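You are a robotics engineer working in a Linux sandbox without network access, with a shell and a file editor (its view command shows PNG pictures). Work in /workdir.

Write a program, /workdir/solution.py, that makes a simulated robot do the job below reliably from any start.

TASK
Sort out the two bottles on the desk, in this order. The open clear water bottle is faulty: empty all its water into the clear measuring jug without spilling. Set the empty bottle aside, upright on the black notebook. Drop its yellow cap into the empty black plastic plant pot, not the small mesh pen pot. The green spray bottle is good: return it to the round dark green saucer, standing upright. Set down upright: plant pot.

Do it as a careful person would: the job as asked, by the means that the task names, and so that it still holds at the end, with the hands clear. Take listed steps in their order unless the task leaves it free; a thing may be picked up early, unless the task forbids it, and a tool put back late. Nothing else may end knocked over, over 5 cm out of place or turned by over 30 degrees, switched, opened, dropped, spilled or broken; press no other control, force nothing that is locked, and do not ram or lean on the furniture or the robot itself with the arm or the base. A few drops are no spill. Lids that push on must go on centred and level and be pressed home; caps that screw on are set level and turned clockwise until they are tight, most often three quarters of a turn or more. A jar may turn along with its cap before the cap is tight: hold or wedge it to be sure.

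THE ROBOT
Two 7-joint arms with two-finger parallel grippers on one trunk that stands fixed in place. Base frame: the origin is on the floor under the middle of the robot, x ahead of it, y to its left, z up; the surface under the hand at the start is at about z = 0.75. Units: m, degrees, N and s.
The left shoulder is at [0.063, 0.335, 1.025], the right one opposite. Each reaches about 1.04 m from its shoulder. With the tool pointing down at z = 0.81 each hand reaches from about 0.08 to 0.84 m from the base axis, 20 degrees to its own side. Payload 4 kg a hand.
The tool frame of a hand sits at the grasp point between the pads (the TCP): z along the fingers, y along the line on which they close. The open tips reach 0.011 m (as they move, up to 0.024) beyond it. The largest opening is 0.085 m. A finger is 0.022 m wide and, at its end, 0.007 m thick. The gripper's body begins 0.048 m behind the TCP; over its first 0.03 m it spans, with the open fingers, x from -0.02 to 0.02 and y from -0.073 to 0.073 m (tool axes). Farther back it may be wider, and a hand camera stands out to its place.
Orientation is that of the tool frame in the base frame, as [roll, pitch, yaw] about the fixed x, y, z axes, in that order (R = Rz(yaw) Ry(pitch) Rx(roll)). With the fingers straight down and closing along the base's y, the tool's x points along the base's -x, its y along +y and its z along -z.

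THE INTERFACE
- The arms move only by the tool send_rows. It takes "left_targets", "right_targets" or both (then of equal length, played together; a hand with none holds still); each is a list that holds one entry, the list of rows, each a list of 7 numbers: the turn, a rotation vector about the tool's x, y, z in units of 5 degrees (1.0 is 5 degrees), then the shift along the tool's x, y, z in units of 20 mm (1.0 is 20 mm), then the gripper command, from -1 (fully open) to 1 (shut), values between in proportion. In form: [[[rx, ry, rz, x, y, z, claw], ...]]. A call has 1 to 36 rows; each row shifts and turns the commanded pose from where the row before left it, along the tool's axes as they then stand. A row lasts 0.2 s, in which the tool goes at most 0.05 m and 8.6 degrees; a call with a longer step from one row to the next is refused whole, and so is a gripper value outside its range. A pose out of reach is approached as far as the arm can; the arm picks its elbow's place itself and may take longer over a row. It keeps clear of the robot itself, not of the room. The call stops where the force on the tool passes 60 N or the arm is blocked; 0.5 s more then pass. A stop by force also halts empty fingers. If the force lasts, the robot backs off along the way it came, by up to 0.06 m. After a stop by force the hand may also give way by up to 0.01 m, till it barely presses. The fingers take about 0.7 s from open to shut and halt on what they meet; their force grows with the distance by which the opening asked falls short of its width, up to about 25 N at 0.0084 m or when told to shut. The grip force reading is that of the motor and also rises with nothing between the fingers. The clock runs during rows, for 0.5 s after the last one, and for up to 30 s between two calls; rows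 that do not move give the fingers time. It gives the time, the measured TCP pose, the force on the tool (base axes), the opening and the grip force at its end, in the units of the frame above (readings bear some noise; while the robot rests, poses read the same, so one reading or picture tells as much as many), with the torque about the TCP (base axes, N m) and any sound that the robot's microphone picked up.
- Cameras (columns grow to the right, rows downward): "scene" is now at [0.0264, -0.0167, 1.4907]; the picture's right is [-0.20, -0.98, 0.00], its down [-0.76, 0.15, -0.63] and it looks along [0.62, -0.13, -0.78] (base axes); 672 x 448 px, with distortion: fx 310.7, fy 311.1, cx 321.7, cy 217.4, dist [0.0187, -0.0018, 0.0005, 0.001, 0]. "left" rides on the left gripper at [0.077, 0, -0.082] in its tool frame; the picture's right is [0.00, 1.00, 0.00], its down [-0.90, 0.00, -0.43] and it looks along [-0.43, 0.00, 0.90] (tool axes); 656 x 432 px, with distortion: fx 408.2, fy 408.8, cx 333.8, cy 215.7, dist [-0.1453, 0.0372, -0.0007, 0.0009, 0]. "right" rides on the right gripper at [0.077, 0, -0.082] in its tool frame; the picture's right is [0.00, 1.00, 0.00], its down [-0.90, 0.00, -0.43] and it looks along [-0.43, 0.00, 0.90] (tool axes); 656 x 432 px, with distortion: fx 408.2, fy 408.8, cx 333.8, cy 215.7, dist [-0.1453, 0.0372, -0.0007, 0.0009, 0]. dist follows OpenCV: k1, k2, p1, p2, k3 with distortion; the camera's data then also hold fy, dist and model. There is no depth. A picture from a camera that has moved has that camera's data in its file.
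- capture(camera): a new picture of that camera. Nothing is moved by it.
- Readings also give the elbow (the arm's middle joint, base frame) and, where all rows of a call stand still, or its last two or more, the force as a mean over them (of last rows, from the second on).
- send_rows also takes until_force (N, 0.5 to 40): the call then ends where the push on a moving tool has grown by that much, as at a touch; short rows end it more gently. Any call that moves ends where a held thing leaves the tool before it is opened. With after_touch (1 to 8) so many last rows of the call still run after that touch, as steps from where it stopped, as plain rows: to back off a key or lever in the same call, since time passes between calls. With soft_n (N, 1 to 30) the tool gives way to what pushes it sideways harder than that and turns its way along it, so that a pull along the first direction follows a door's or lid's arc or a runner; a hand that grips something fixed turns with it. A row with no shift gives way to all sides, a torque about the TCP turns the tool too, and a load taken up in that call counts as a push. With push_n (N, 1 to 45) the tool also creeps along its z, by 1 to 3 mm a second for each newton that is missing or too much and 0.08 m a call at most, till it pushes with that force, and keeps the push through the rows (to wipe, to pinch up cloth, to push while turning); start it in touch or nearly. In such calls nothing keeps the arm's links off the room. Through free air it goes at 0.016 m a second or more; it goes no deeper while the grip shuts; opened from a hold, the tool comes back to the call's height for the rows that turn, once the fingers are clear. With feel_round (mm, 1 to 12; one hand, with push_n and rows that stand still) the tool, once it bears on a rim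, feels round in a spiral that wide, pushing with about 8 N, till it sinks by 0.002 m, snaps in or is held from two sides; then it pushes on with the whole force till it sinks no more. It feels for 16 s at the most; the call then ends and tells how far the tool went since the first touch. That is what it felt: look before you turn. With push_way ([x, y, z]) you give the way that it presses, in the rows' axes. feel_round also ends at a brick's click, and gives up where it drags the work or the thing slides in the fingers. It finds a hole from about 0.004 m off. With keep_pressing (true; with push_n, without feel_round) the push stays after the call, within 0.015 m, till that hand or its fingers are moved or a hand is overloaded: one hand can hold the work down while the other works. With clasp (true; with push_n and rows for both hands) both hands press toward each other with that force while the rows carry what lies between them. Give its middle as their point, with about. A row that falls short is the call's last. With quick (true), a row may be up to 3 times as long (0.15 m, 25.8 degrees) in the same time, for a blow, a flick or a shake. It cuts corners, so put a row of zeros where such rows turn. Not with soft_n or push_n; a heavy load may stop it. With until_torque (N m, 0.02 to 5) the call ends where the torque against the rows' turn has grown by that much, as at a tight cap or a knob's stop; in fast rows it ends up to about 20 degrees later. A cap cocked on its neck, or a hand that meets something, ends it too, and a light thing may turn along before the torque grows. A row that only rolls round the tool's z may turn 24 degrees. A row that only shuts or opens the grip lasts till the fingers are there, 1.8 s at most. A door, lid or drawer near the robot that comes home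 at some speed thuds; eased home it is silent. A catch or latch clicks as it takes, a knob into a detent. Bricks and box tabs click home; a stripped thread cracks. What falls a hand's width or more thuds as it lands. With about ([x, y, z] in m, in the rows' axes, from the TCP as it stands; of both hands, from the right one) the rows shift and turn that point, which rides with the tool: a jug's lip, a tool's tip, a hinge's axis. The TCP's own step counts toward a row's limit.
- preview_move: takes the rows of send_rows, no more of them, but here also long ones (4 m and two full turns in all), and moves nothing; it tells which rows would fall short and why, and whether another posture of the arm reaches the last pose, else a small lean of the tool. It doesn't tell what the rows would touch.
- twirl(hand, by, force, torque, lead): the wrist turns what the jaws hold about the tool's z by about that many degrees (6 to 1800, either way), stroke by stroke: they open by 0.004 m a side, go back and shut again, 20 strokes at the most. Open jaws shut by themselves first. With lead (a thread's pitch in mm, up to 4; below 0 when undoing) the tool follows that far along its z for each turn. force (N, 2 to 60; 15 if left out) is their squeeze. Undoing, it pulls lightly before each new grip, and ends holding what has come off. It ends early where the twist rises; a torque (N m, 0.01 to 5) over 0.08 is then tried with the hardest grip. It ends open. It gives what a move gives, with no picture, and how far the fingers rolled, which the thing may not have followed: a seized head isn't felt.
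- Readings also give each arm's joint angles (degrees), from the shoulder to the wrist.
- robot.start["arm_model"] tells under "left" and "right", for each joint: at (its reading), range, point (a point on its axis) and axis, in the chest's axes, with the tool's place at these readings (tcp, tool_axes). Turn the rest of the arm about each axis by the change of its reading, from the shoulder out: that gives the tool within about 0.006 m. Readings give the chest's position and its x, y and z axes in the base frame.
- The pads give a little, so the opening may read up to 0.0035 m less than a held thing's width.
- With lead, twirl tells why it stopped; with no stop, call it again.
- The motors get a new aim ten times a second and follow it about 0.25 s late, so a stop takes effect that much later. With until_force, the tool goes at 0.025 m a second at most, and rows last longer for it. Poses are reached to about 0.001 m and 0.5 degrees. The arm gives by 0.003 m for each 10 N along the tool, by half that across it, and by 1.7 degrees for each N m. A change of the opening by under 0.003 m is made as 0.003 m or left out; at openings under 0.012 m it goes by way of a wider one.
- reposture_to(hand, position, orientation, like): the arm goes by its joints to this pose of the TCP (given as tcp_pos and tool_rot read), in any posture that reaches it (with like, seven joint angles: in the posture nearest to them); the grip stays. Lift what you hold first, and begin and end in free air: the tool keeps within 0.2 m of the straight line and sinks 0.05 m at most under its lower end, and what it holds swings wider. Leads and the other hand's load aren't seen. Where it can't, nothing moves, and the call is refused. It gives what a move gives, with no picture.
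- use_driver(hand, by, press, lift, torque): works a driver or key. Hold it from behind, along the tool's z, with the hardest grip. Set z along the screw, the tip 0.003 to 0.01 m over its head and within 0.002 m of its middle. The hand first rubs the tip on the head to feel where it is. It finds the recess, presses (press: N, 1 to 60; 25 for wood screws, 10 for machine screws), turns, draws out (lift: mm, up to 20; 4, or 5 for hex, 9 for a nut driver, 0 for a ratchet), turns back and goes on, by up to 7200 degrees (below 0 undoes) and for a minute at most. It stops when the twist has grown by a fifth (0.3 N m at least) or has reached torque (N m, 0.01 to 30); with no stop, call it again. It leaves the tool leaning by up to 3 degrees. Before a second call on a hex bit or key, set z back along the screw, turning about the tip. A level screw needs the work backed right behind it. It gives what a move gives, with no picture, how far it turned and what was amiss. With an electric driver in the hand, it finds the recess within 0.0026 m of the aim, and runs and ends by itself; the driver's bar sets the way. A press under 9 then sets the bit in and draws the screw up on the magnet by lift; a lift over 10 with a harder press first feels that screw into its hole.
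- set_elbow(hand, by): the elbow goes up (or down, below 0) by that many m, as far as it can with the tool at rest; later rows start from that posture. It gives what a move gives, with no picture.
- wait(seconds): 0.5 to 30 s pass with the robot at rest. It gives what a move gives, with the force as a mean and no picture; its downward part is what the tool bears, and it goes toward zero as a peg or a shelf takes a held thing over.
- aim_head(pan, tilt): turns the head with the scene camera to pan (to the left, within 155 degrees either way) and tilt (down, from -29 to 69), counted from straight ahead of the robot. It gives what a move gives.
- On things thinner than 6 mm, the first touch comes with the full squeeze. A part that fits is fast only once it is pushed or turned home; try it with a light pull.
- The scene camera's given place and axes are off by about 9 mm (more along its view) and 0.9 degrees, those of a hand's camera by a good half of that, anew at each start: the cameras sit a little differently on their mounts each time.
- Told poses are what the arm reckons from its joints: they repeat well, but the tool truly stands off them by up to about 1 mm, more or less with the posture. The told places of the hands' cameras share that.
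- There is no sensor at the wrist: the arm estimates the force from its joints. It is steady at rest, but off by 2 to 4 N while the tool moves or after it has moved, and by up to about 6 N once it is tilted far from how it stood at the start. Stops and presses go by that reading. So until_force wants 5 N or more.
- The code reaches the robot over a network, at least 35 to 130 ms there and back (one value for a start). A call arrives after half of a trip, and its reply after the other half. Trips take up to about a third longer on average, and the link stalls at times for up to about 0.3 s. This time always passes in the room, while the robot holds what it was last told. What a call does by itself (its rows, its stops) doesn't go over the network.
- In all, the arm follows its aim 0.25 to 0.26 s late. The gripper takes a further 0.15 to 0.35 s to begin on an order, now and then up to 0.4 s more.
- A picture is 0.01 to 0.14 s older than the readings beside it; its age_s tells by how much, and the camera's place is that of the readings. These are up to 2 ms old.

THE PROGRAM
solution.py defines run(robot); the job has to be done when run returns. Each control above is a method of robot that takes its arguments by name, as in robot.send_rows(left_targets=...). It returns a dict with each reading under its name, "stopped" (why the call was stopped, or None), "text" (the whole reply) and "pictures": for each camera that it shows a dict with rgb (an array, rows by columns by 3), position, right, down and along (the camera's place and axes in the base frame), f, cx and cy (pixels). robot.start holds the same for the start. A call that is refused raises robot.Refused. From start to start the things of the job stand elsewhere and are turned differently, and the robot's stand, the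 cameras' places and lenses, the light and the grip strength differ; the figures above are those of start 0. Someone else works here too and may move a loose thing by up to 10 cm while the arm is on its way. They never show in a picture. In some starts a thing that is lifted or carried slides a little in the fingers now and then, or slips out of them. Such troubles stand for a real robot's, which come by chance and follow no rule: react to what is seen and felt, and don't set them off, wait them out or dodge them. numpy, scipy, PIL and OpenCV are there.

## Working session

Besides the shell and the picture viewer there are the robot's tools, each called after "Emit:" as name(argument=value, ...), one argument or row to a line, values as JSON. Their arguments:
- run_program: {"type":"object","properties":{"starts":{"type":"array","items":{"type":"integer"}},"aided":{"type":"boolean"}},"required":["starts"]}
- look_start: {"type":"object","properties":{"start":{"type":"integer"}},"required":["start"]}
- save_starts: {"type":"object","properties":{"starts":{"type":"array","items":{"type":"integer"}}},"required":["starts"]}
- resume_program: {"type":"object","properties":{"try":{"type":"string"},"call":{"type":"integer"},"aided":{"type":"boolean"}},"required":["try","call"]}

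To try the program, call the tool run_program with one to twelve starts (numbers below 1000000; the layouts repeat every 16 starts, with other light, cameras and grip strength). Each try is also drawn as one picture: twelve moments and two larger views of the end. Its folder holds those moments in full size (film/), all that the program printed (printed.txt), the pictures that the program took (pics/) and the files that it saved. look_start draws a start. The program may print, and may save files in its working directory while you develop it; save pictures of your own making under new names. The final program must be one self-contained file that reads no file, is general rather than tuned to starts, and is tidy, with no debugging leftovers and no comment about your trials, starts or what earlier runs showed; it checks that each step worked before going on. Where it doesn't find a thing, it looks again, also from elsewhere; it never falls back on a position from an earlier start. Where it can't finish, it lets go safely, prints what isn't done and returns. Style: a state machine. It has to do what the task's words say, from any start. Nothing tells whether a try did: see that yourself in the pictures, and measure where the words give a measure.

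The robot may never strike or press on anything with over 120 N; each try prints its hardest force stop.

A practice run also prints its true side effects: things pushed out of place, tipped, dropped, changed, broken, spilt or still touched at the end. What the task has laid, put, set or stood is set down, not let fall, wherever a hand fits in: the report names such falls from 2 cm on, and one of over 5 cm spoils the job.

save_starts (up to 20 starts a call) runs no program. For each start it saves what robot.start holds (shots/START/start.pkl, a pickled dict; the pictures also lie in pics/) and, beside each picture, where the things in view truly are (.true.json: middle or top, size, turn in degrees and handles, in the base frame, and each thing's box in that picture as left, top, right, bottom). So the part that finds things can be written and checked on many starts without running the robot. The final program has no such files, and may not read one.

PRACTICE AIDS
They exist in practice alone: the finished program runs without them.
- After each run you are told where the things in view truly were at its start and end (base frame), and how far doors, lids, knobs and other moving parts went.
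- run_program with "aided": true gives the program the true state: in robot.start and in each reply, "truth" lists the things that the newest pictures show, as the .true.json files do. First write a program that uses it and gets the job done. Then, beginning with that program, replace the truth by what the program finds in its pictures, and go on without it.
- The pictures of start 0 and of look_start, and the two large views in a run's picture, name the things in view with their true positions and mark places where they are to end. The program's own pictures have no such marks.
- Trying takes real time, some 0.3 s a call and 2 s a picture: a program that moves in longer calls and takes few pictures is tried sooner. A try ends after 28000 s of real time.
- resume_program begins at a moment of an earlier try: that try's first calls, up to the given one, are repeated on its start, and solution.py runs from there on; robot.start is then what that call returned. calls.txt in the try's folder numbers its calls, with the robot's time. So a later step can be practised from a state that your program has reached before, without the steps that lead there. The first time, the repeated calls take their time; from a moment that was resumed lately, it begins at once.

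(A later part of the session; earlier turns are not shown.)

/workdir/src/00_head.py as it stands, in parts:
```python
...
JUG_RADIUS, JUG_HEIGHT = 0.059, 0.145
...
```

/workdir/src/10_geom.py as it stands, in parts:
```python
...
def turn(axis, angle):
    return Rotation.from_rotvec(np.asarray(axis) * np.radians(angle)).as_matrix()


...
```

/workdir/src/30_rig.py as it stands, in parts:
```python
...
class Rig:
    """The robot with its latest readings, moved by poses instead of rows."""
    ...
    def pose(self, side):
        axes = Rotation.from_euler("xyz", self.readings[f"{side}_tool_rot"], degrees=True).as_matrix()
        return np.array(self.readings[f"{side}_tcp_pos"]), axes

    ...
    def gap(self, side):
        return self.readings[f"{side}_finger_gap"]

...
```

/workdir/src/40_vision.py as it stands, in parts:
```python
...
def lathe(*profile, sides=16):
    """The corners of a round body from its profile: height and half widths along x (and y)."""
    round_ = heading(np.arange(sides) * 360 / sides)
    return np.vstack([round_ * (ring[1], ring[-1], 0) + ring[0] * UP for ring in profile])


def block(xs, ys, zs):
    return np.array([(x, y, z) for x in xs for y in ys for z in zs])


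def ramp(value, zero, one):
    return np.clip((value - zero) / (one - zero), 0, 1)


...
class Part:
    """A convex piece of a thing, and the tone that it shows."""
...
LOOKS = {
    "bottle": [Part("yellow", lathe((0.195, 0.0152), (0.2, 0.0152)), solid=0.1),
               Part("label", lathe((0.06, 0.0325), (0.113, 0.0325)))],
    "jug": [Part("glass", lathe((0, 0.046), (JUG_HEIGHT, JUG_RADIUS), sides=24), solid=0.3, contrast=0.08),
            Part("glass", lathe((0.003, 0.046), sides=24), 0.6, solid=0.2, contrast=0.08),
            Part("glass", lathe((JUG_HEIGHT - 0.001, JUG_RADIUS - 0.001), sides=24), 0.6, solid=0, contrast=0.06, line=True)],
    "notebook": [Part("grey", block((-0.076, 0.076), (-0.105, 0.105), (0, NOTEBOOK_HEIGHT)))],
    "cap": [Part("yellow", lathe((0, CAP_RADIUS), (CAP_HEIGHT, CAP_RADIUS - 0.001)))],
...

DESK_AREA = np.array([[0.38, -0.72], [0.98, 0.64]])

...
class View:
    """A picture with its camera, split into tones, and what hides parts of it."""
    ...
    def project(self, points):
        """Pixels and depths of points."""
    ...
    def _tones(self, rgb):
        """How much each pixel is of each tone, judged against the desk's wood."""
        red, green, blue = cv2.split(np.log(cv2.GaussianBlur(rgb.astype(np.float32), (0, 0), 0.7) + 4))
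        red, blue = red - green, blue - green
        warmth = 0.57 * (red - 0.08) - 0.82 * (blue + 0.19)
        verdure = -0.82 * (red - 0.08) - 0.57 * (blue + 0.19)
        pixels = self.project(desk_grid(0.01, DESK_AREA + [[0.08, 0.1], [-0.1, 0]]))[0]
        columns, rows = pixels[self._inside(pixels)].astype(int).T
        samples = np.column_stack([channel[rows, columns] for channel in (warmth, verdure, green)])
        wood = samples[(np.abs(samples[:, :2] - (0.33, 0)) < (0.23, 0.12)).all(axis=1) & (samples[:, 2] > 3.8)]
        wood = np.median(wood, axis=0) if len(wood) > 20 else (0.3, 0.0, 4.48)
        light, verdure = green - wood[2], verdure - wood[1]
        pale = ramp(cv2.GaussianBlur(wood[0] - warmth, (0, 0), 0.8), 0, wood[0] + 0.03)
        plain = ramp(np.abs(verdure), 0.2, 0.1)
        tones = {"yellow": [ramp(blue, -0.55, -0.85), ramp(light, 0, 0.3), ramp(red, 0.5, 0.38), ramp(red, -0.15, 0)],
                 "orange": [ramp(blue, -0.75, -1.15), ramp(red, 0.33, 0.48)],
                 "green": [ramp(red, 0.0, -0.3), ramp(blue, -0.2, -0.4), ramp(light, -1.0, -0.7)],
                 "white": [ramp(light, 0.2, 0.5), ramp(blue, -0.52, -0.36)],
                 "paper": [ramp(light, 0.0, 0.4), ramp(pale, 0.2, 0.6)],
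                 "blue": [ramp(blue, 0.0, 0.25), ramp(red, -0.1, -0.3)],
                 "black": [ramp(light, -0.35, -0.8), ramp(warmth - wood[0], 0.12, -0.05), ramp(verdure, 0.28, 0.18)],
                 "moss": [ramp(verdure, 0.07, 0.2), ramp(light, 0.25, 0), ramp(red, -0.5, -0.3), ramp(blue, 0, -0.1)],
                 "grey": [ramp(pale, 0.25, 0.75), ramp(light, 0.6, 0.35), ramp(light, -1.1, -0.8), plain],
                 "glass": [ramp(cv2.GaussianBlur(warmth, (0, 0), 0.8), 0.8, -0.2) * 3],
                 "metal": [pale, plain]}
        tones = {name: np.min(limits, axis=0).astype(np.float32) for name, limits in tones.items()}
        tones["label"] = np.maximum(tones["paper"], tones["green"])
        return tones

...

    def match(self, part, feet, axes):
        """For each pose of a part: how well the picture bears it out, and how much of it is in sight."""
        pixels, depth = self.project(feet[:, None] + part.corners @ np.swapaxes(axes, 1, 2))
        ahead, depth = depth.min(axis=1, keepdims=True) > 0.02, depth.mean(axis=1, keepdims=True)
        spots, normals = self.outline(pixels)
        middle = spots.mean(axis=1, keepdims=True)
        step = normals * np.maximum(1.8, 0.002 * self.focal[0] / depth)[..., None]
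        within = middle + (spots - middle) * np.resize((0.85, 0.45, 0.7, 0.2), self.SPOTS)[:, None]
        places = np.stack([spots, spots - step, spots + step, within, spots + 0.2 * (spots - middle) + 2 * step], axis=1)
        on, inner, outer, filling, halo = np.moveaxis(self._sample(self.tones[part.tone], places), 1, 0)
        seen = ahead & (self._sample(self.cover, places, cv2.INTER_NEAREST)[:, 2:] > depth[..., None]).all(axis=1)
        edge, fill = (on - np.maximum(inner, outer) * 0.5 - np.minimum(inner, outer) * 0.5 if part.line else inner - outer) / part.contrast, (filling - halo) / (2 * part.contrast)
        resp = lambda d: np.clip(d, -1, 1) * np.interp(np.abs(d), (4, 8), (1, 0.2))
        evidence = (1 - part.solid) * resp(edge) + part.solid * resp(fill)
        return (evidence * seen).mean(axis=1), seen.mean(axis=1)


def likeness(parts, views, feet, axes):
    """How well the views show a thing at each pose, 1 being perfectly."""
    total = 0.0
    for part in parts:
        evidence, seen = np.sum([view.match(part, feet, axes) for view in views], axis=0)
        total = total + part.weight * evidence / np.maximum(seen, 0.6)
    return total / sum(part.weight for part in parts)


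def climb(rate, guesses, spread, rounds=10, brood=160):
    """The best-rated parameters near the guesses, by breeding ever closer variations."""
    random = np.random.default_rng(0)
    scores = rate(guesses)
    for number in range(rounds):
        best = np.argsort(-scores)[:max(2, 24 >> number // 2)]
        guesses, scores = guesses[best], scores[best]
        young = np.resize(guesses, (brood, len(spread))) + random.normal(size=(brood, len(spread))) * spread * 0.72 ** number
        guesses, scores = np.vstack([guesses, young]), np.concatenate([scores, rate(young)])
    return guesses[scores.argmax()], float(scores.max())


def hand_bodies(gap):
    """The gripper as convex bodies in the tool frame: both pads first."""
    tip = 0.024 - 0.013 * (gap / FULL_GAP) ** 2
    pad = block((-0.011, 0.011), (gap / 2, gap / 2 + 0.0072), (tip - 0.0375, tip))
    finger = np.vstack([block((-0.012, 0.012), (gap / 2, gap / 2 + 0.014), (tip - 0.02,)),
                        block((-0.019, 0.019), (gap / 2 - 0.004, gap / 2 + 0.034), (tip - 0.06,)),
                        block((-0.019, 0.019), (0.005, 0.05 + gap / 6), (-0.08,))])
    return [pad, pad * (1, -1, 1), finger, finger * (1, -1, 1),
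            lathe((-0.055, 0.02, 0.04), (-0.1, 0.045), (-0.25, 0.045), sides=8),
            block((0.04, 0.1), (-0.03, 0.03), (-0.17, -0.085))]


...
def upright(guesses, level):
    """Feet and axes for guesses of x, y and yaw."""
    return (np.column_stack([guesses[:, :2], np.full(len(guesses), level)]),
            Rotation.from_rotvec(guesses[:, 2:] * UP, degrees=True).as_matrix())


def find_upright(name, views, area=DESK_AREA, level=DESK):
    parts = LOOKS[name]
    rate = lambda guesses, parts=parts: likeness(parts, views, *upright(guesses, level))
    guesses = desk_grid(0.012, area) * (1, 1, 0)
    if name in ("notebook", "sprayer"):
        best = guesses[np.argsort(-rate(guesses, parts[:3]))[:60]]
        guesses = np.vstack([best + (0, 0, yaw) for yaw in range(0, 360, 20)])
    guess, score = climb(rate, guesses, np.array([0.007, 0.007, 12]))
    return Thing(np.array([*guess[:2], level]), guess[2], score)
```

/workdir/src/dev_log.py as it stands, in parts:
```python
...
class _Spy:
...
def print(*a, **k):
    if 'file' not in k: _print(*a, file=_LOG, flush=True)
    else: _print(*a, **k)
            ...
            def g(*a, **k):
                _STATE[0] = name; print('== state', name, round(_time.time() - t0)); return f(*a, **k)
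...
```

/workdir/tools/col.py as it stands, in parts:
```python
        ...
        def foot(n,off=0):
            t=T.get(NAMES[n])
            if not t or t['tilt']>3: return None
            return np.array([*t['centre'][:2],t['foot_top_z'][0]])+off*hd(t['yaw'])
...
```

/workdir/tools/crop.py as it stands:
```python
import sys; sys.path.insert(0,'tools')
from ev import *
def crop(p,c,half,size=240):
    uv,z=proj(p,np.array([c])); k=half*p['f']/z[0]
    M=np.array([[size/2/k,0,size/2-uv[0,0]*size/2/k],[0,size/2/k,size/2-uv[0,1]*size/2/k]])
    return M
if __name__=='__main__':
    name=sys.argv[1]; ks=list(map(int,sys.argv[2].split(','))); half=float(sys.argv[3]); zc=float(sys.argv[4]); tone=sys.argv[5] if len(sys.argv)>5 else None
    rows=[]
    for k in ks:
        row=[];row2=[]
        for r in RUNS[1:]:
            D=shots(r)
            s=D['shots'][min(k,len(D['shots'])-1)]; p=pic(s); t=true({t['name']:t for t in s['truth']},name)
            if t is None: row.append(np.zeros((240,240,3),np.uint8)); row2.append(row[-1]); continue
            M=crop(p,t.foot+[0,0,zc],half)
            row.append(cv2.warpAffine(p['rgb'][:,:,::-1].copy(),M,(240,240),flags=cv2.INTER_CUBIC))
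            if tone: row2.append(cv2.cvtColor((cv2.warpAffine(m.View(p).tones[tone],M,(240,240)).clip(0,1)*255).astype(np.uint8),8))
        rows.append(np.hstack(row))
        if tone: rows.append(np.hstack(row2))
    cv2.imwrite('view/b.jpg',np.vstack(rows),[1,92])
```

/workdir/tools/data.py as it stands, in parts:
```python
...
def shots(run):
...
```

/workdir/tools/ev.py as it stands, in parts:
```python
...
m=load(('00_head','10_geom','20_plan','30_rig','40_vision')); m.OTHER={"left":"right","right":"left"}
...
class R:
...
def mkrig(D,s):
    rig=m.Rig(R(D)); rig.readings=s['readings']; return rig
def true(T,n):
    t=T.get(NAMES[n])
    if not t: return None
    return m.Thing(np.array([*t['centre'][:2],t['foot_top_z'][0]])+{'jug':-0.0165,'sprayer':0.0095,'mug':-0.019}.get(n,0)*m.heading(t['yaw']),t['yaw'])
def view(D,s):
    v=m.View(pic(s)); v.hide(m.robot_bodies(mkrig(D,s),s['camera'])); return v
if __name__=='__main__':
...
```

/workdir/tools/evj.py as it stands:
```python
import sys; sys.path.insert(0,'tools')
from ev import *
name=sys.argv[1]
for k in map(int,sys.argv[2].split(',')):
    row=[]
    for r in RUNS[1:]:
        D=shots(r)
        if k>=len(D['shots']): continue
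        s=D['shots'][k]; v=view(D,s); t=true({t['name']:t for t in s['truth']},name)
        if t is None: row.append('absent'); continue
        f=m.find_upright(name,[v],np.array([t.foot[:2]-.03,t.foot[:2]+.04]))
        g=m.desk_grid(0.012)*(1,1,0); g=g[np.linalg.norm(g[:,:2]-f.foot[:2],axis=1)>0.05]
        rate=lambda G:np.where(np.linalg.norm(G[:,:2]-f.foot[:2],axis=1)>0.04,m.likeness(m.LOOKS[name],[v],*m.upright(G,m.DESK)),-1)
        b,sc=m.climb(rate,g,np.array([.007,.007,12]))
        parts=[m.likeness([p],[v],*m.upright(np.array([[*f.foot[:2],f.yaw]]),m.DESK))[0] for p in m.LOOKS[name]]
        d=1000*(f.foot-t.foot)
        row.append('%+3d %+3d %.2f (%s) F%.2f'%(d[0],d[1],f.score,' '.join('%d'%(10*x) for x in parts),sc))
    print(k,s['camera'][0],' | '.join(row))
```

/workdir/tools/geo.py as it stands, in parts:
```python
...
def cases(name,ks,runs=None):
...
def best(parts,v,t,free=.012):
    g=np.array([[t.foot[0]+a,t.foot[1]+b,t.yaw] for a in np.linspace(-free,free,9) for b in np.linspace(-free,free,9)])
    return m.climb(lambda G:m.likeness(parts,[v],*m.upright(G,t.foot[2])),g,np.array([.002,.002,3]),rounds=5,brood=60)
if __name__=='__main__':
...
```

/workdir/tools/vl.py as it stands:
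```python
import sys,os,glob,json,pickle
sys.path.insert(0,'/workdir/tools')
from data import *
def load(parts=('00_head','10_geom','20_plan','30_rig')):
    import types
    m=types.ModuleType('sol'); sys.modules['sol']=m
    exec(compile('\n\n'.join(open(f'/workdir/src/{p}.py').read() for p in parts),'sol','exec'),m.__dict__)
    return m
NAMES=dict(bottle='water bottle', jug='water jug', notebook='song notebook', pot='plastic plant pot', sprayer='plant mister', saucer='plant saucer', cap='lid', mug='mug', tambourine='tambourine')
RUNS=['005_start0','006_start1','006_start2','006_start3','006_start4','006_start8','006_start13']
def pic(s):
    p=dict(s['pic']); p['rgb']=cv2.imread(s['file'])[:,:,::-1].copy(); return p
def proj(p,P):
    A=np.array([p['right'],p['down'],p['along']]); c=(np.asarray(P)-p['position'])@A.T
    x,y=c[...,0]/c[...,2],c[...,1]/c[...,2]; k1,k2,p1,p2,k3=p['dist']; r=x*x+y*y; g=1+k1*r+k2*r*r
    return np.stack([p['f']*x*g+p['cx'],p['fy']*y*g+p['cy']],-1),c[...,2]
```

```bash
cd /workdir && python3 - <<'EOF'
s=open('src/40_vision.py').read()
a=s.index('def climb'); b=s.index('def hand_bodies')
s=s[:a]+'''def climb(rate, guesses, spread, rounds=12, brood=192):
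    """The best-rated parameters near the guesses: ever fewer of them breed ever closer variations."""
    random = np.random.default_rng(0)
    scores = rate(guesses)
    for number in range(rounds):
        best = np.argsort(-scores)[:max(1, 32 >> number // 2)]
        changes = random.normal(size=(len(best), brood // len(best), len(spread))) * spread * 0.8 ** number
        young = np.concatenate([guesses[best, None], guesses[best, None] + changes], axis=1)
        rated = rate(young.reshape(-1, len(spread))).reshape(young.shape[:2])
        guesses, scores = young[np.arange(len(best)), rated.argmax(axis=1)], rated.max(axis=1)
    return guesses[scores.argmax()], float(scores.max())


'''+s[b:]
s=s.replace('lathe((0, 0.046), (JUG','lathe((0, 0.049), (JUG').replace('lathe((0.003, 0.046)','lathe((0.003, 0.049)').replace('JUG_RADIUS - 0.001), sides','JUG_RADIUS), sides')
s=s.replace('np.array([0.007, 0.007, 12])','np.array([0.005, 0.005, 12])')
s=s.replace('''        tones["label"] =''','''        self.raw = warmth, light
        tones["label"] =''')
open('src/40_vision.py','w').write(s)
EOF
cat > tools/jugx.py <<'EOF'
import sys; sys.path.insert(0,'tools')
from geo import *
C=cases('jug',[0,1,2,6]); P=m.Part; L=m.lathe
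C=[(v,t) for v,t in C]
base=[P('glass',L((0,.049),(.145,.059),sides=24),1,.3,.08),P('glass',L((.003,.049),sides=24),.8,.2,.08),P('glass',L((.144,.059),sides=24),.8,0,.06,True)]
pos=[best(base,v,t,.025) for v,t in C]
keep=[i for i,p in enumerate(pos) if p[1]>.45]; print(len(keep),len(C))
rnd=np.random.default_rng(0)
def z(part):
    out=[]
    for i in keep:
        v,t=C[i]; g=pos[i][0]
        T=m.likeness([part],[v],*m.upright(g+np.c_[rnd.normal(size=(40,2))*.0012,np.zeros(40)],m.DESK)).max()
        G=g+np.c_[rnd.uniform(-.15,.15,(1200,2)),np.zeros(1200)]; G=G[np.linalg.norm(G[:,:2]-g[:2],axis=1)>.035]
        F=m.likeness([part],[v],*m.upright(G,m.DESK))
        out.append((T,np.percentile(F,99.5)))
    out=np.array(out); d=out[:,0]-out[:,1]; return 'T %.2f F %.2f d %.2f min %.2f'%(*out.mean(0),d.mean(),d.min())
for mix in (0,.25,.5,1):
  for blur in (.01,.8):
    for v,t in C:
        w,l=v.raw; v.tones['x']=cv2.GaussianBlur(3*(-w+mix*l),(0,0),blur).astype(np.float32)
    for c in (.03,.08):
        print('mix',mix,'blur',blur,'c',c,'|',z(m.replace(base[2],tone='x',contrast=c)),'|',z(m.replace(base[0],tone='x',contrast=c*1.5)),'|',z(m.replace(base[1],tone='x',contrast=c*1.5)))
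EOF
python3 tools/jugx.py
```

```text
21 24
mix 0 blur 0.01 c 0.03 | T 0.69 F 0.34 d 0.36 min 0.11 | T 0.44 F 0.43 d 0.02 min -0.26 | T 0.57 F 0.48 d 0.08 min -0.34
mix 0 blur 0.01 c 0.08 | T 0.64 F 0.24 d 0.40 min 0.13 | T 0.64 F 0.43 d 0.21 min -0.18 | T 0.77 F 0.40 d 0.38 min -0.13
mix 0 blur 0.8 c 0.03 | T 0.75 F 0.32 d 0.42 min 0.17 | T 0.46 F 0.44 d 0.02 min -0.25 | T 0.59 F 0.51 d 0.08 min -0.42
mix 0 blur 0.8 c 0.08 | T 0.58 F 0.23 d 0.35 min 0.09 | T 0.65 F 0.44 d 0.21 min -0.17 | T 0.77 F 0.42 d 0.35 min -0.15
mix 0.25 blur 0.01 c 0.03 | T 0.60 F 0.35 d 0.25 min 0.03 | T 0.36 F 0.43 d -0.07 min -0.38 | T 0.53 F 0.47 d 0.06 min -0.22
mix 0.25 blur 0.01 c 0.08 | T 0.68 F 0.28 d 0.40 min 0.07 | T 0.55 F 0.46 d 0.09 min -0.41 | T 0.78 F 0.43 d 0.36 min 0.10
mix 0.25 blur 0.8 c 0.03 | T 0.72 F 0.35 d 0.37 min 0.07 | T 0.39 F 0.46 d -0.06 min -0.37 | T 0.55 F 0.51 d 0.04 min -0.30
mix 0.25 blur 0.8 c 0.08 | T 0.67 F 0.26 d 0.41 min 0.09 | T 0.57 F 0.48 d 0.09 min -0.43 | T 0.79 F 0.45 d 0.35 min 0.04
mix 0.5 blur 0.01 c 0.03 | T 0.51 F 0.37 d 0.14 min -0.16 | T 0.28 F 0.40 d -0.12 min -0.40 | T 0.46 F 0.46 d 0.01 min -0.17
mix 0.5 blur 0.01 c 0.08 | T 0.68 F 0.30 d 0.39 min 0.00 | T 0.47 F 0.47 d 0.00 min -0.38 | T 0.74 F 0.45 d 0.29 min 0.10
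mix 0.5 blur 0.8 c 0.03 | T 0.67 F 0.38 d 0.29 min 0.04 | T 0.29 F 0.44 d -0.15 min -0.46 | T 0.50 F 0.49 d 0.01 min -0.22
mix 0.5 blur 0.8 c 0.08 | T 0.70 F 0.29 d 0.41 min 0.09 | T 0.48 F 0.49 d -0.01 min -0.42 | T 0.75 F 0.49 d 0.27 min 0.04
mix 1 blur 0.01 c 0.03 | T 0.37 F 0.37 d -0.00 min -0.28 | T 0.20 F 0.34 d -0.15 min -0.38 | T 0.35 F 0.40 d -0.04 min -0.30
mix 1 blur 0.01 c 0.08 | T 0.63 F 0.34 d 0.29 min -0.06 | T 0.32 F 0.45 d -0.14 min -0.55 | T 0.62 F 0.47 d 0.15 min -0.16
mix 1 blur 0.8 c 0.03 | T 0.52 F 0.40 d 0.12 min -0.19 | T 0.20 F 0.37 d -0.17 min -0.42 | T 0.37 F 0.44 d -0.07 min -0.29
mix 1 blur 0.8 c 0.08 | T 0.69 F 0.33 d 0.36 min 0.03 | T 0.35 F 0.47 d -0.12 min -0.51 | T 0.64 F 0.50 d 0.14 min -0.17
```

```bash
cd /workdir && python3 - <<'EOF'
s=open('tools/jugx.py').read()
s=s[:s.index('for mix in')]+'''
for mix in (0,.12,.25):
    for v,t in C:
        w,l=v.raw; v.tones['x']=cv2.GaussianBlur(3*(-w+mix*l),(0,0),.6).astype(np.float32)
    for c,c2 in ((.04,.12),(.055,.18),(.07,.26)):
        print('mix',mix,'c',c,c2,'|',z(m.replace(base[2],tone='x',contrast=c)),'|',z(m.replace(base[0],tone='x',contrast=c2)),'|',z(m.replace(base[1],tone='x',contrast=c2)),'|',z(m.replace(base[0],tone='x',contrast=c2,solid=0)))
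'''
exec(s)
EOF
```

```text
21 24
mix 0 c 0.04 0.12 | T 0.73 F 0.31 d 0.42 min 0.16 | T 0.65 F 0.44 d 0.21 min -0.17 | T 0.77 F 0.41 d 0.36 min -0.14 | T 0.70 F 0.36 d 0.35 min 0.00
mix 0 c 0.055 0.18 | T 0.69 F 0.28 d 0.41 min 0.17 | T 0.62 F 0.39 d 0.23 min -0.14 | T 0.72 F 0.36 d 0.36 min -0.12 | T 0.67 F 0.32 d 0.35 min 0.06
mix 0 c 0.07 0.26 | T 0.65 F 0.25 d 0.40 min 0.15 | T 0.56 F 0.35 d 0.21 min -0.18 | T 0.64 F 0.31 d 0.32 min -0.12 | T 0.62 F 0.29 d 0.33 min 0.02
mix 0.12 c 0.04 0.12 | T 0.73 F 0.32 d 0.41 min 0.16 | T 0.62 F 0.45 d 0.17 min -0.32 | T 0.80 F 0.43 d 0.37 min -0.01 | T 0.65 F 0.37 d 0.28 min -0.12
mix 0.12 c 0.055 0.18 | T 0.71 F 0.28 d 0.43 min 0.13 | T 0.60 F 0.41 d 0.18 min -0.26 | T 0.74 F 0.38 d 0.37 min -0.04 | T 0.63 F 0.33 d 0.30 min -0.01
mix 0.12 c 0.07 0.26 | T 0.69 F 0.27 d 0.42 min 0.14 | T 0.55 F 0.36 d 0.19 min -0.22 | T 0.66 F 0.33 d 0.33 min -0.02 | T 0.59 F 0.29 d 0.29 min -0.02
mix 0.25 c 0.04 0.12 | T 0.71 F 0.34 d 0.38 min 0.09 | T 0.57 F 0.47 d 0.10 min -0.37 | T 0.79 F 0.44 d 0.34 min 0.05 | T 0.57 F 0.41 d 0.16 min -0.23
mix 0.25 c 0.055 0.18 | T 0.72 F 0.31 d 0.41 min 0.11 | T 0.57 F 0.43 d 0.14 min -0.34 | T 0.75 F 0.40 d 0.35 min 0.07 | T 0.57 F 0.36 d 0.22 min -0.10
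mix 0.25 c 0.07 0.26 | T 0.70 F 0.28 d 0.42 min 0.10 | T 0.53 F 0.39 d 0.14 min -0.30 | T 0.68 F 0.35 d 0.33 min 0.03 | T 0.54 F 0.31 d 0.23 min -0.07
```

```bash
cd /workdir && python3 - <<'EOF'
s=open('src/40_vision.py').read()
a=s.index('    "jug": [Part('); b=s.index('    "notebook": [')
s=s[:a]+'''    "jug": [Part("glass", lathe((0, 0.049), (JUG_HEIGHT, JUG_RADIUS), sides=24), solid=0, contrast=0.14),
            Part("glass", lathe((0.003, 0.049), sides=24), solid=0.1, contrast=0.16),
            Part("glass", lathe((JUG_HEIGHT, JUG_RADIUS), sides=24), 1.3, solid=0, contrast=0.05, line=True)],
'''+s[b:]
s=s.replace('''                 "glass": [ramp(cv2.GaussianBlur(warmth, (0, 0), 0.8), 0.8, -0.2) * 3],
''','''                 "glass": [cv2.GaussianBlur(0.25 * light - 3 * warmth, (0, 0), 0.6)],
''')
s=s.replace('def match(self, part, feet, axes):','def match(self, part, feet, axes, slack):').replace('np.maximum(1.8, 0.002 * self','np.maximum(1.8, slack * self')
s=s.replace('def likeness(parts, views, feet, axes):','def likeness(parts, views, feet, axes, slack=FINE):').replace('view.match(part, feet, axes)','view.match(part, feet, axes, slack)')
s=s.replace('DESK_AREA = np','COARSE, FINE = 0.008, 0.002     # how far off an outline may be at the start and the end of a search\nDESK_AREA = np')
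s=s.replace('scores = rate(guesses)\n','scores = rate(guesses, COARSE)\n').replace('rated = rate(young.reshape(-1, len(spread)))','rated = rate(young.reshape(-1, len(spread)), max(FINE, COARSE * 0.8 ** number))')
s=s.replace('rate = lambda guesses, parts=parts: likeness(parts, views, *upright(guesses, level))','rate = lambda guesses, slack, parts=parts: likeness(parts, views, *upright(guesses, level), slack)').replace('rate(guesses, parts[:3])','rate(guesses, COARSE, parts[:3])')
s=s.replace("on - np.maximum(inner, outer) * 0.5 - np.minimum(inner, outer) * 0.5","on - (inner + outer) / 2")
open('src/40_vision.py','w').write(s)
s=open('tools/evj.py').read()
s=s.replace("rate=lambda G:","rate=lambda G,sl:").replace("*m.upright(G,m.DESK)),-1)","*m.upright(G,m.DESK),sl),-1)")
open('tools/evj.py','w').write(s)
s=open('tools/geo.py').read()
s=s.replace("lambda G:m.likeness(parts,[v],*m.upright(G,t.foot[2])),g,np.array([.002,.002,3]),rounds=5,brood=60","lambda G,sl:m.likeness(parts,[v],*m.upright(G,t.foot[2]),sl),g,np.array([.002,.002,3]),rounds=9,brood=64")
open('tools/geo.py','w').write(s)
EOF
python3 tools/evj.py jug 0,1,2,6; python3 tools/crop.py bottle 0,2,4,6,9,11 0.125 0.11
```

```text
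0 s -14  -1 0.88 (7 8 9) F0.51 | -16  -9 0.81 (6 8 8) F0.48 | +21  -6 0.71 (9 6 5) F0.58 |  -3  -3 0.78 (7 8 7) F0.53 |  +3 -11 0.82 (8 8 7) F0.52 | +16  +6 0.61 (5 7 5) F0.52
1 l  -3  +5 0.76 (8 4 9) F0.43 |  -1  +3 0.72 (8 5 7) F0.41 |  +4  -5 0.62 (7 5 5) F0.44 |  +4  -9 0.55 (5 2 7) F0.45 |  -5 +12 0.77 (9 5 7) F0.46 |  +9 +11 0.74 (9 5 7) F0.31
2 r  -4  +9 0.34 (5 5 0) F0.40 |  +8 -15 0.55 (2 7 6) F0.34 |  -1  +3 0.61 (2 7 7) F0.42 | -13  -2 0.48 (4 5 4) F0.38 |  +1 +13 0.53 (2 8 5) F0.44 |  -9 +10 0.29 (3 3 1) F0.48
6 r  +0  +9 0.62 (2 8 6) F0.33 |  +1  -4 0.18 (1 4 0) F0.36 |  -2  +1 0.63 (1 6 9) F0.43 |  -5  -4 0.45 (0 4 7) F0.52 |  +0  +5 0.59 (0 9 7) F0.50 |  -5  +4 0.56 (1 5 8) F0.48
```

View /workdir/view/b.jpg

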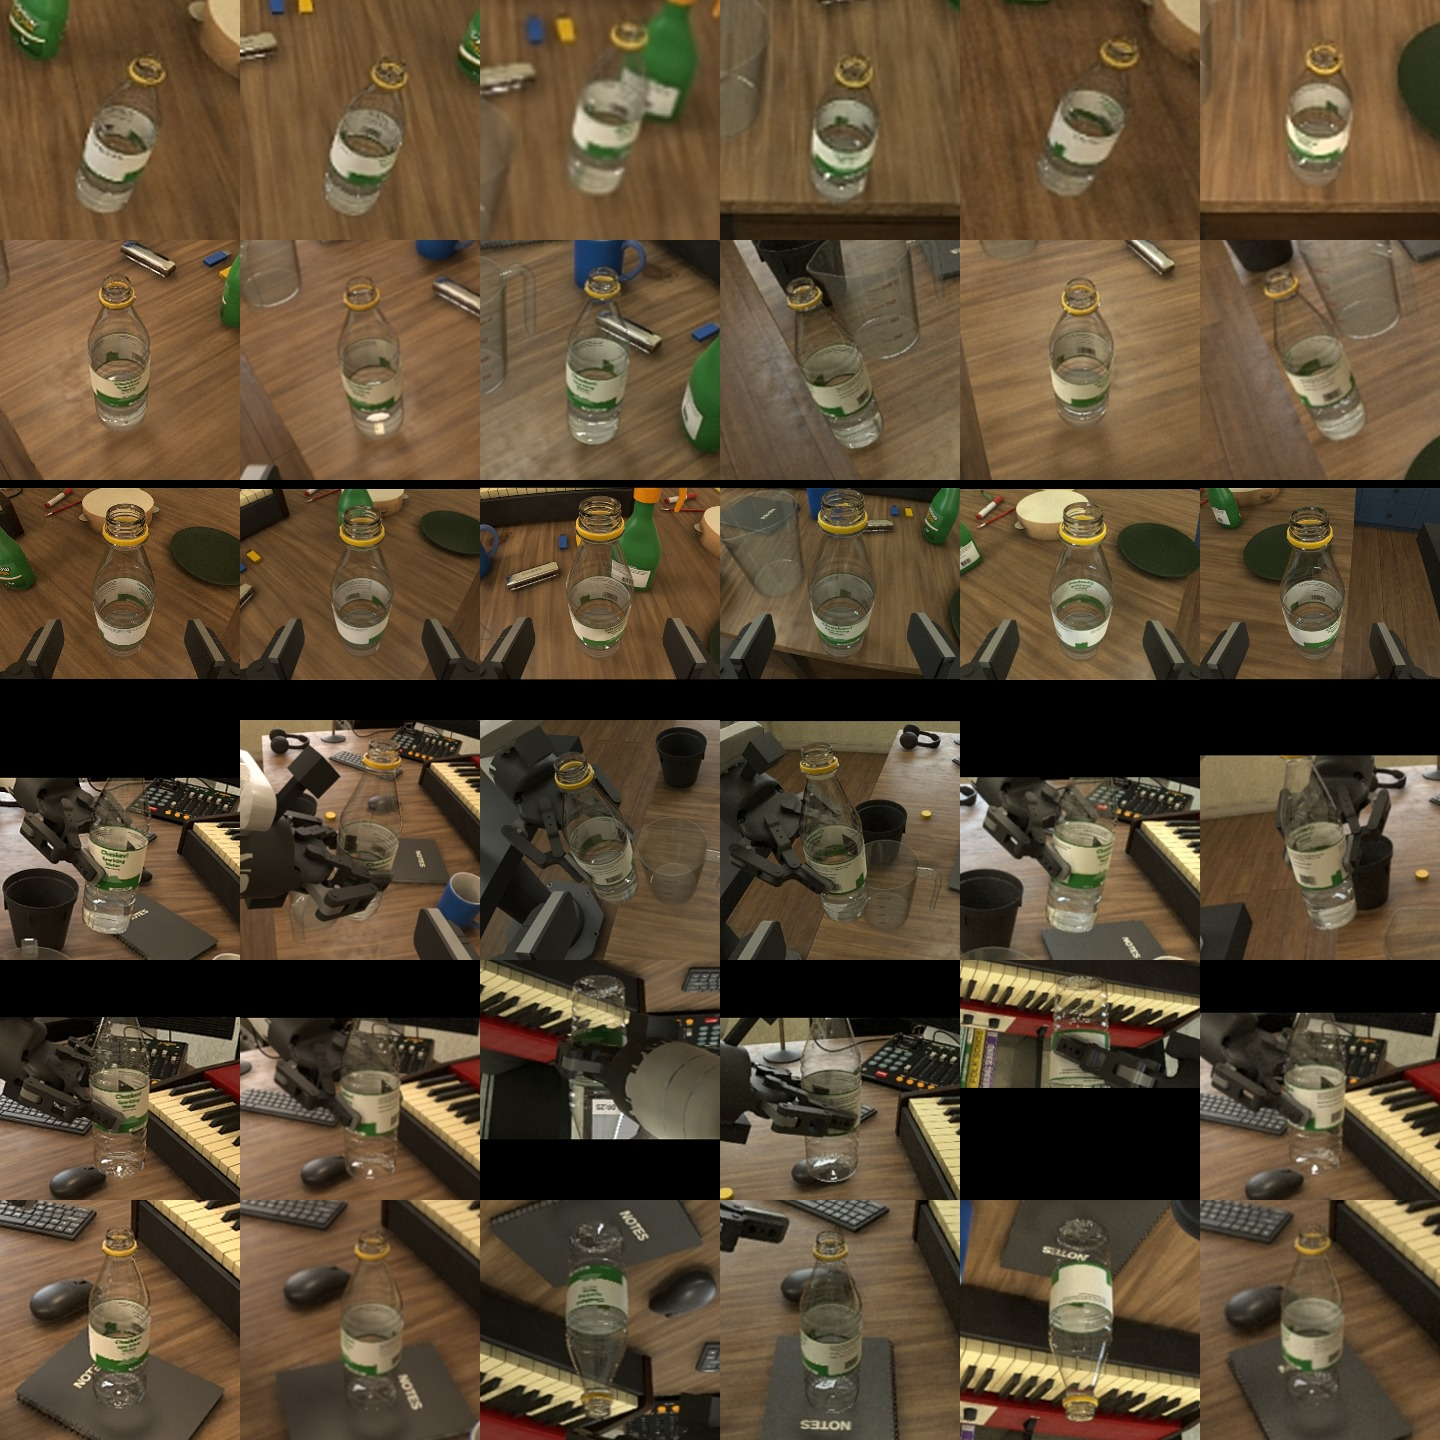

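```bash
cd /workdir && cat > tools/cal.py <<'EOF'
import sys; sys.path.insert(0,'tools')
from ev import *
def startpic(D,c):
    j=json.load(open(D['dir']+f'/pics/000_{c}.json')); j['rgb']=cv2.imread(D['dir']+f'/pics/000_{c}.png')[:,:,::-1].copy(); return j
def calib(D,side,which,tone='glass',contrast=.4):
    items=[]
    for k in which:
        if k<0: p=startpic(D,side); rd=D['start']
        else: s=D['shots'][k]; p=pic(s); rd=s['readings']
        rig=m.Rig(R(D)); rig.readings=rd
        items.append((m.View(p),rig.pose(side),rig.gap(side)))
    def rate(G,sl):
        return np.mean([m.likeness([m.Part(tone,b,solid=0,contrast=contrast) for b in m.hand_bodies(g)[:2]],[v],P+G@A.T,np.broadcast_to(A,(len(G),3,3)),sl*.25) for v,(P,A),g in items],axis=0)
    g=np.random.default_rng(0).normal(size=(400,3))*.004
    return m.climb(rate,g,np.full(3,.0015),rounds=14)+(items,)
if __name__=='__main__':
    ims=[]
    for r in RUNS[1:]:
        D=shots(r)
        for side,ks in (('left',[-1,1,3]),('right',[-1,2,6])):
            res=[calib(D,side,[k]) for k in ks]
            print(r,side,*['%s %.2f'%((1000*x[0]).round(1),x[1]) for x in res])
            v,(P,A),g=res[1][2][0]; im=pic(D['shots'][ks[1]])['rgb'][:,:,::-1].copy()
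            for b in m.hand_bodies(g)[:4]:
                px=v.project(P+(b+res[1][0])@A.T)[0]; cv2.polylines(im,[cv2.convexHull((px*16).astype(np.int32))],True,(0,255,0),1,cv2.LINE_AA,4)
            ims.append(im[240:])
    cv2.imwrite('view/b.jpg',np.vstack([np.hstack(ims[i:i+2]) for i in range(0,8,2)]),[1,92])
EOF
python3 tools/cal.py
```

```text
006_start1 left [-2.6  3.   0.4] 0.61 [-5.5  2.7  2.8] 0.61 [-4.1  1.8  1. ] 0.63
006_start1 right [ 0.4 -1.5  4.9] 0.52 [ 3.4 -2.1  2.9] 0.53 [ 3.9 -2.4  0.4] 0.42
006_start2 left [-6.2  1.7  4.2] 0.60 [-6.1  1.   4.9] 0.47 [-6.1  1.9  5.3] 0.51
006_start2 right [-2.   6.1 -2.1] 0.61 [-0.8  6.  -0.6] 0.54 [ 3.1  5.6 -4.3] 0.45
006_start3 left [ 0.8 -1.3 -3.2] 0.59 [-0.4 -0.5 -2.3] 0.59 [-0.8 -1.1 -3.4] 0.48
006_start3 right [-1.4 -2.8  1. ] 0.63 [ 1.6 -3.4 -1.7] 0.47 [ 3.4 -2.8 -3.4] 0.34
006_start4 left [ 4.9  2.7 -4.8] 0.62 [ 5.4  1.2 -5.6] 0.47 [ 7.1  0.6 -6.9] 0.57
006_start4 right [-5.7 -5.5 -4.7] 0.75 [-2.9 -7.6 -6.1] 0.64 [  0.4  -1.8 -11.3] 0.43
006_start8 left [-1.6  0.6 -0.7] 0.58 [-3.7  0.9 -1. ] 0.52 [-3.2  1.3 -0.5] 0.52
006_start8 right [ 7.1 -0.  -6.3] 0.47 [ 4.5  2.2 -3.9] 0.48 [  9.9   0.  -12.3] 0.49
006_start13 left [-6.9 -6.6  0.5] 0.58 [-6.5 -7.7  1.2] 0.51 [-1.5 -6.5 -1.2] 0.46
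006_start13 right [ 1.8 -2.9 -4.5] 0.43 [ 3.3 -6.3 -3.5] 0.59 [ 5.  -4.1 -1. ] 0.45
```

View /workdir/view/b.jpg

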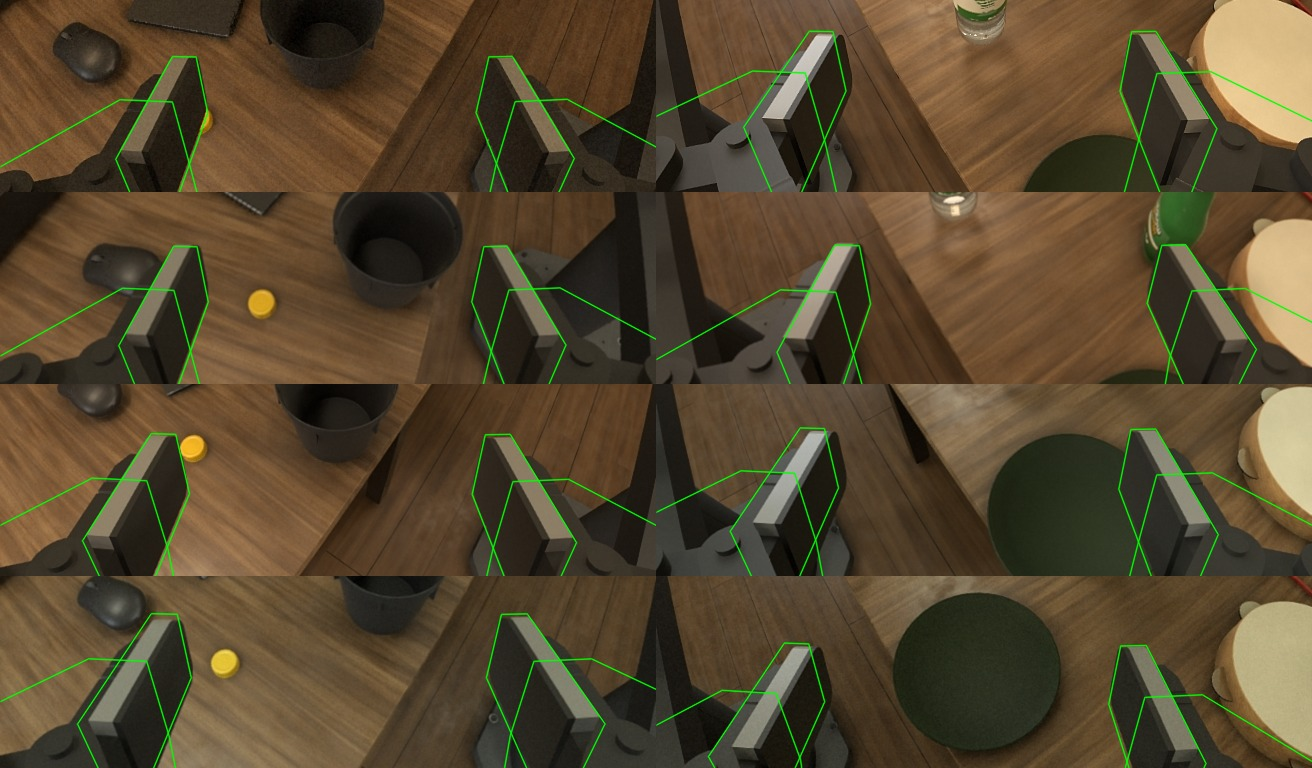

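```bash
cd /workdir && sed -i 's/                 "metal": \[pale, plain\]}/                 "metal": [light - 1.5 * warmth]}/' src/40_vision.py && cat > tools/cal2.py <<'EOF'
import sys; sys.path.insert(0,'tools')
from ev import *
from cal import startpic
def calib(items,y0=.0003,y1=.007,L=.0365,c=.4):
    def rate(G,sl):
        return np.mean([m.likeness([m.Part('metal',m.block((.011,),(s*(g/2+y0),s*(g/2+y1)),(.011-L,.011)),solid=0,contrast=c) for s in (1,-1)],[v],P+G@A.T,np.broadcast_to(A,(len(G),3,3)),sl*.2) for v,(P,A),g in items],axis=0)
    g=np.random.default_rng(0).normal(size=(800,3))*.004
    return m.climb(rate,g,np.full(3,.0012),rounds=14)
def item(D,side,k):
    if k<0: p=startpic(D,side); rd=D['start']
    else: s=D['shots'][k]; p=pic(s); rd=s['readings']
    rig=m.Rig(R(D)); rig.readings=rd
    return (m.View(p),rig.pose(side),rig.gap(side))
if __name__=='__main__':
    I=[]
    for r in RUNS[1:]:
        D=shots(r)
        for side,ks in (('left',[-1,1,3]),('right',[-1,2,6])): I.append([item(D,side,k) for k in ks])
    for y1,L in ((.0055,.0375),(.0062,.0375),(.007,.0375),(.0062,.036),(.0062,.039)):
        res=[calib(i[:2],y1=y1,L=L) for i in I]
        print(y1,L,np.mean([x[1] for x in res]).round(3),1000*np.mean([x[0] for x in res],0))
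    for i in I: print(*['%s %.2f'%((1000*x[0]).round(1),x[1]) for x in [calib([j],y1=.0062,L=.0375) for j in i]])
EOF
python3 tools/cal2.py
```

```text
0.0055 0.0375 0.763 [ 0.88 -0.8  -1.93]
0.0062 0.0375 0.731 [ 0.42 -0.92 -1.69]
0.007 0.0375 0.673 [-0.63 -0.88 -1.32]
0.0062 0.036 0.747 [ 0.35 -0.89 -2.18]
0.0062 0.039 0.701 [ 0.25 -0.86  0.04]
[-3.4  1.5  0.5] 0.90 [-3.1  2.6  0.1] 0.89 [-3.2  2.8  1. ] 0.80
[ 2.2 -1.7  5.8] 0.86 [ 2.8 -0.5  6.7] 0.87 [ 2.8 -0.3  6.5] 0.88
[-4.6  1.8  3.6] 0.88 [-4.5  0.7  3.6] 0.89 [-4.   1.8  3.8] 0.85
[-0.2  5.9 -2.6] 0.84 [ 0.9  5.9 -1.5] 0.84 [0.6 5.6 0.8] 0.81
[ 2.3 -1.6 -4.8] 0.84 [ 1.  -1.  -4.8] 0.86 [ 1.  -0.7 -2.1] 0.83
[-0.1 -3.1  0.1] 0.86 [ 0.6 -1.3 -1. ] 0.87 [ 0.5 -2.7  2.6] 0.89
[ 6.3  2.3 -6.2] 0.82 [ 5.8  1.5 -7.4] 0.84 [ 6.4  2.2 -4. ] 0.88
[-3.6 -5.2 -6.5] 0.89 [-3.9 -5.7 -5.6] 0.96 [-4.  -6.3 -5.6] 0.95
[-0.5  0.2 -1.8] 0.84 [-1.8  1.  -3.5] 0.86 [-1.6  1.  -2.3] 0.83
[ 8.6 -0.1 -5.9] 0.79 [ 8.3  0.4 -6.7] 0.86 [ 7.3  0.3 -5.8] 0.87
[-5.8 -7.   0.1] 0.85 [-5.3 -7.9  0.1] 0.87 [-4.4 -7.5  2.4] 0.87
[ 0.6 -5.  -0.1] 0.84 [ 2.4 -4.2 -2.6] 0.86 [ 2.3 -4.6  0.8] 0.84
```

```bash
cd /workdir && python3 - <<'EOF'
s=open('src/40_vision.py').read()
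s=s.replace('''"paper": [ramp(light, 0.0, 0.4), ramp(pale, 0.2, 0.6)],''','''"paper": [ramp(light + 0.6 * pale, 0.15, 0.85), ramp(pale, 0.0, 0.4)],''')
open('src/40_vision.py','w').write(s)
s=open('tools/ev.py').read()
s=s.replace('''def view(D,s):
    v=m.View(pic(s));''','''_C={}
def offs(D,side):
    if (D['dir'],side) not in _C:
        import cal2
        _C[D['dir'],side]=cal2.calib([cal2.item(D,side,k) for k in (-1,1 if side=='left' else 2)],y1=.006,L=.0375)[0]
    return _C[D['dir'],side]
def view(D,s):
    v=m.View(pic(s))
    if s['camera']!='scene': v.position-=mkrig(D,s).pose(s['camera'])[1]@offs(D,s['camera'])
    pass;''')
open('tools/ev.py','w').write(s)
EOF
cat > tools/over.py <<'EOF'
import sys; sys.path.insert(0,'tools')
from crop import *
name=sys.argv[1]; ks=list(map(int,sys.argv[2].split(','))); half=float(sys.argv[3]); zc=float(sys.argv[4]); S=int(sys.argv[5]) if len(sys.argv)>5 else 300
rows=[]
for k in ks:
    row=[]
    for r in RUNS[1:]:
        D=shots(r); s=D['shots'][min(k,len(D['shots'])-1)]; p=pic(s); t=true({t['name']:t for t in s['truth']},name)
        if t is None: row.append(np.zeros((S,S,3),np.uint8)); continue
        M=crop(p,t.foot+[0,0,zc],half,S); v=view(D,s)
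        im=cv2.warpAffine(p['rgb'][:,:,::-1].copy(),M,(S,S),flags=cv2.INTER_CUBIC)
        for part in m.LOOKS[name]:
            px=v.project(t.foot+part.corners@m.turn(m.UP,t.yaw).T)[0]@M[:,:2].T+M[:,2]
            cv2.polylines(im,[cv2.convexHull((px*16).astype(np.int32))],True,(255,0,255),1,cv2.LINE_AA,4)
        row.append(im)
    rows.append(np.hstack(row))
cv2.imwrite('view/b.jpg',np.vstack(rows),[1,92])
EOF
python3 tools/ev.py 2,3,4,11 bottle; python3 tools/ev.py 12,13 cap;  python3 tools/ev.py 14 pot; python3 tools/ev.py 2,16,17 sprayer; python3 tools/over.py sprayer 2,16,17 0.12 0.135
```

```text
2 r bottle      +0   +0 0.47 |  -66 +733 0.31 |   +1   +2 0.64 |   -1   +4 0.40 | +264  -44 0.46 |   -1  +10 0.47
3 l bottle    +206  +42 0.34 | +163 -185 0.32 | +100  -67 0.42 | +251 -155 0.29 | +262  -10 0.55 | +260 -259 0.38
4 l bottle      +0   -3 0.72 |   +0   -2 0.71 |   +0   +0 0.58 |   +0   +0 0.64 |   +0   +1 0.74 |   +0   +0 0.72
11 r bottle      +7  +14 0.49 |  +12  +12 0.53 |  +18  +15 0.56 |   +0  +26 0.31 |  +23  +10 0.64 |   +7  +21 0.56
11.348007917404175
12 l cap         +0   +1 1.00 |   -1   +0 0.99 |   -1   +0 1.00 |   +0   +0 1.00 |   +3   +0 0.94 |   +1   +0 0.96
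13 l cap         +0   +1 1.00 |   +0   +3 0.78 |   -1   +0 1.00 |   +0   +0 1.00 |   +2   +1 0.87 |   +1   +0 0.99
3.8855319023132324
14 l pot         +2   +0 0.82 |  -13  -11 0.98 |   +0   +0 0.93 |   +0   +0 0.88 |   +1   -1 0.83 |   +1   +0 0.80
2.4813168048858643
2 r sprayer     -4   -1 0.59 y+1 |   -1   +0 0.60 y-4 |   -2   +1 0.60 y+2 |   -2   +4 0.53 y+0 |   -4   -4 0.60 y+4 |   -5   +1 0.61 y-3
16 r sprayer     +0   +0 0.46 y+0 |   -1   -1 0.61 y-4 |   -3   -5 0.36 y+0 |   +1   +2 0.49 y+0 |   +0   +6 0.43 y+2 |   +1   -1 0.47 y+0
17 r sprayer     +0   +0 0.44 y+0 |   +2   +3 0.51 y+0 |   +0   +1 0.45 y+0 |   +1   +5 0.56 y+4 |  -24  +11 0.50 y+179
13.801538228988647
```

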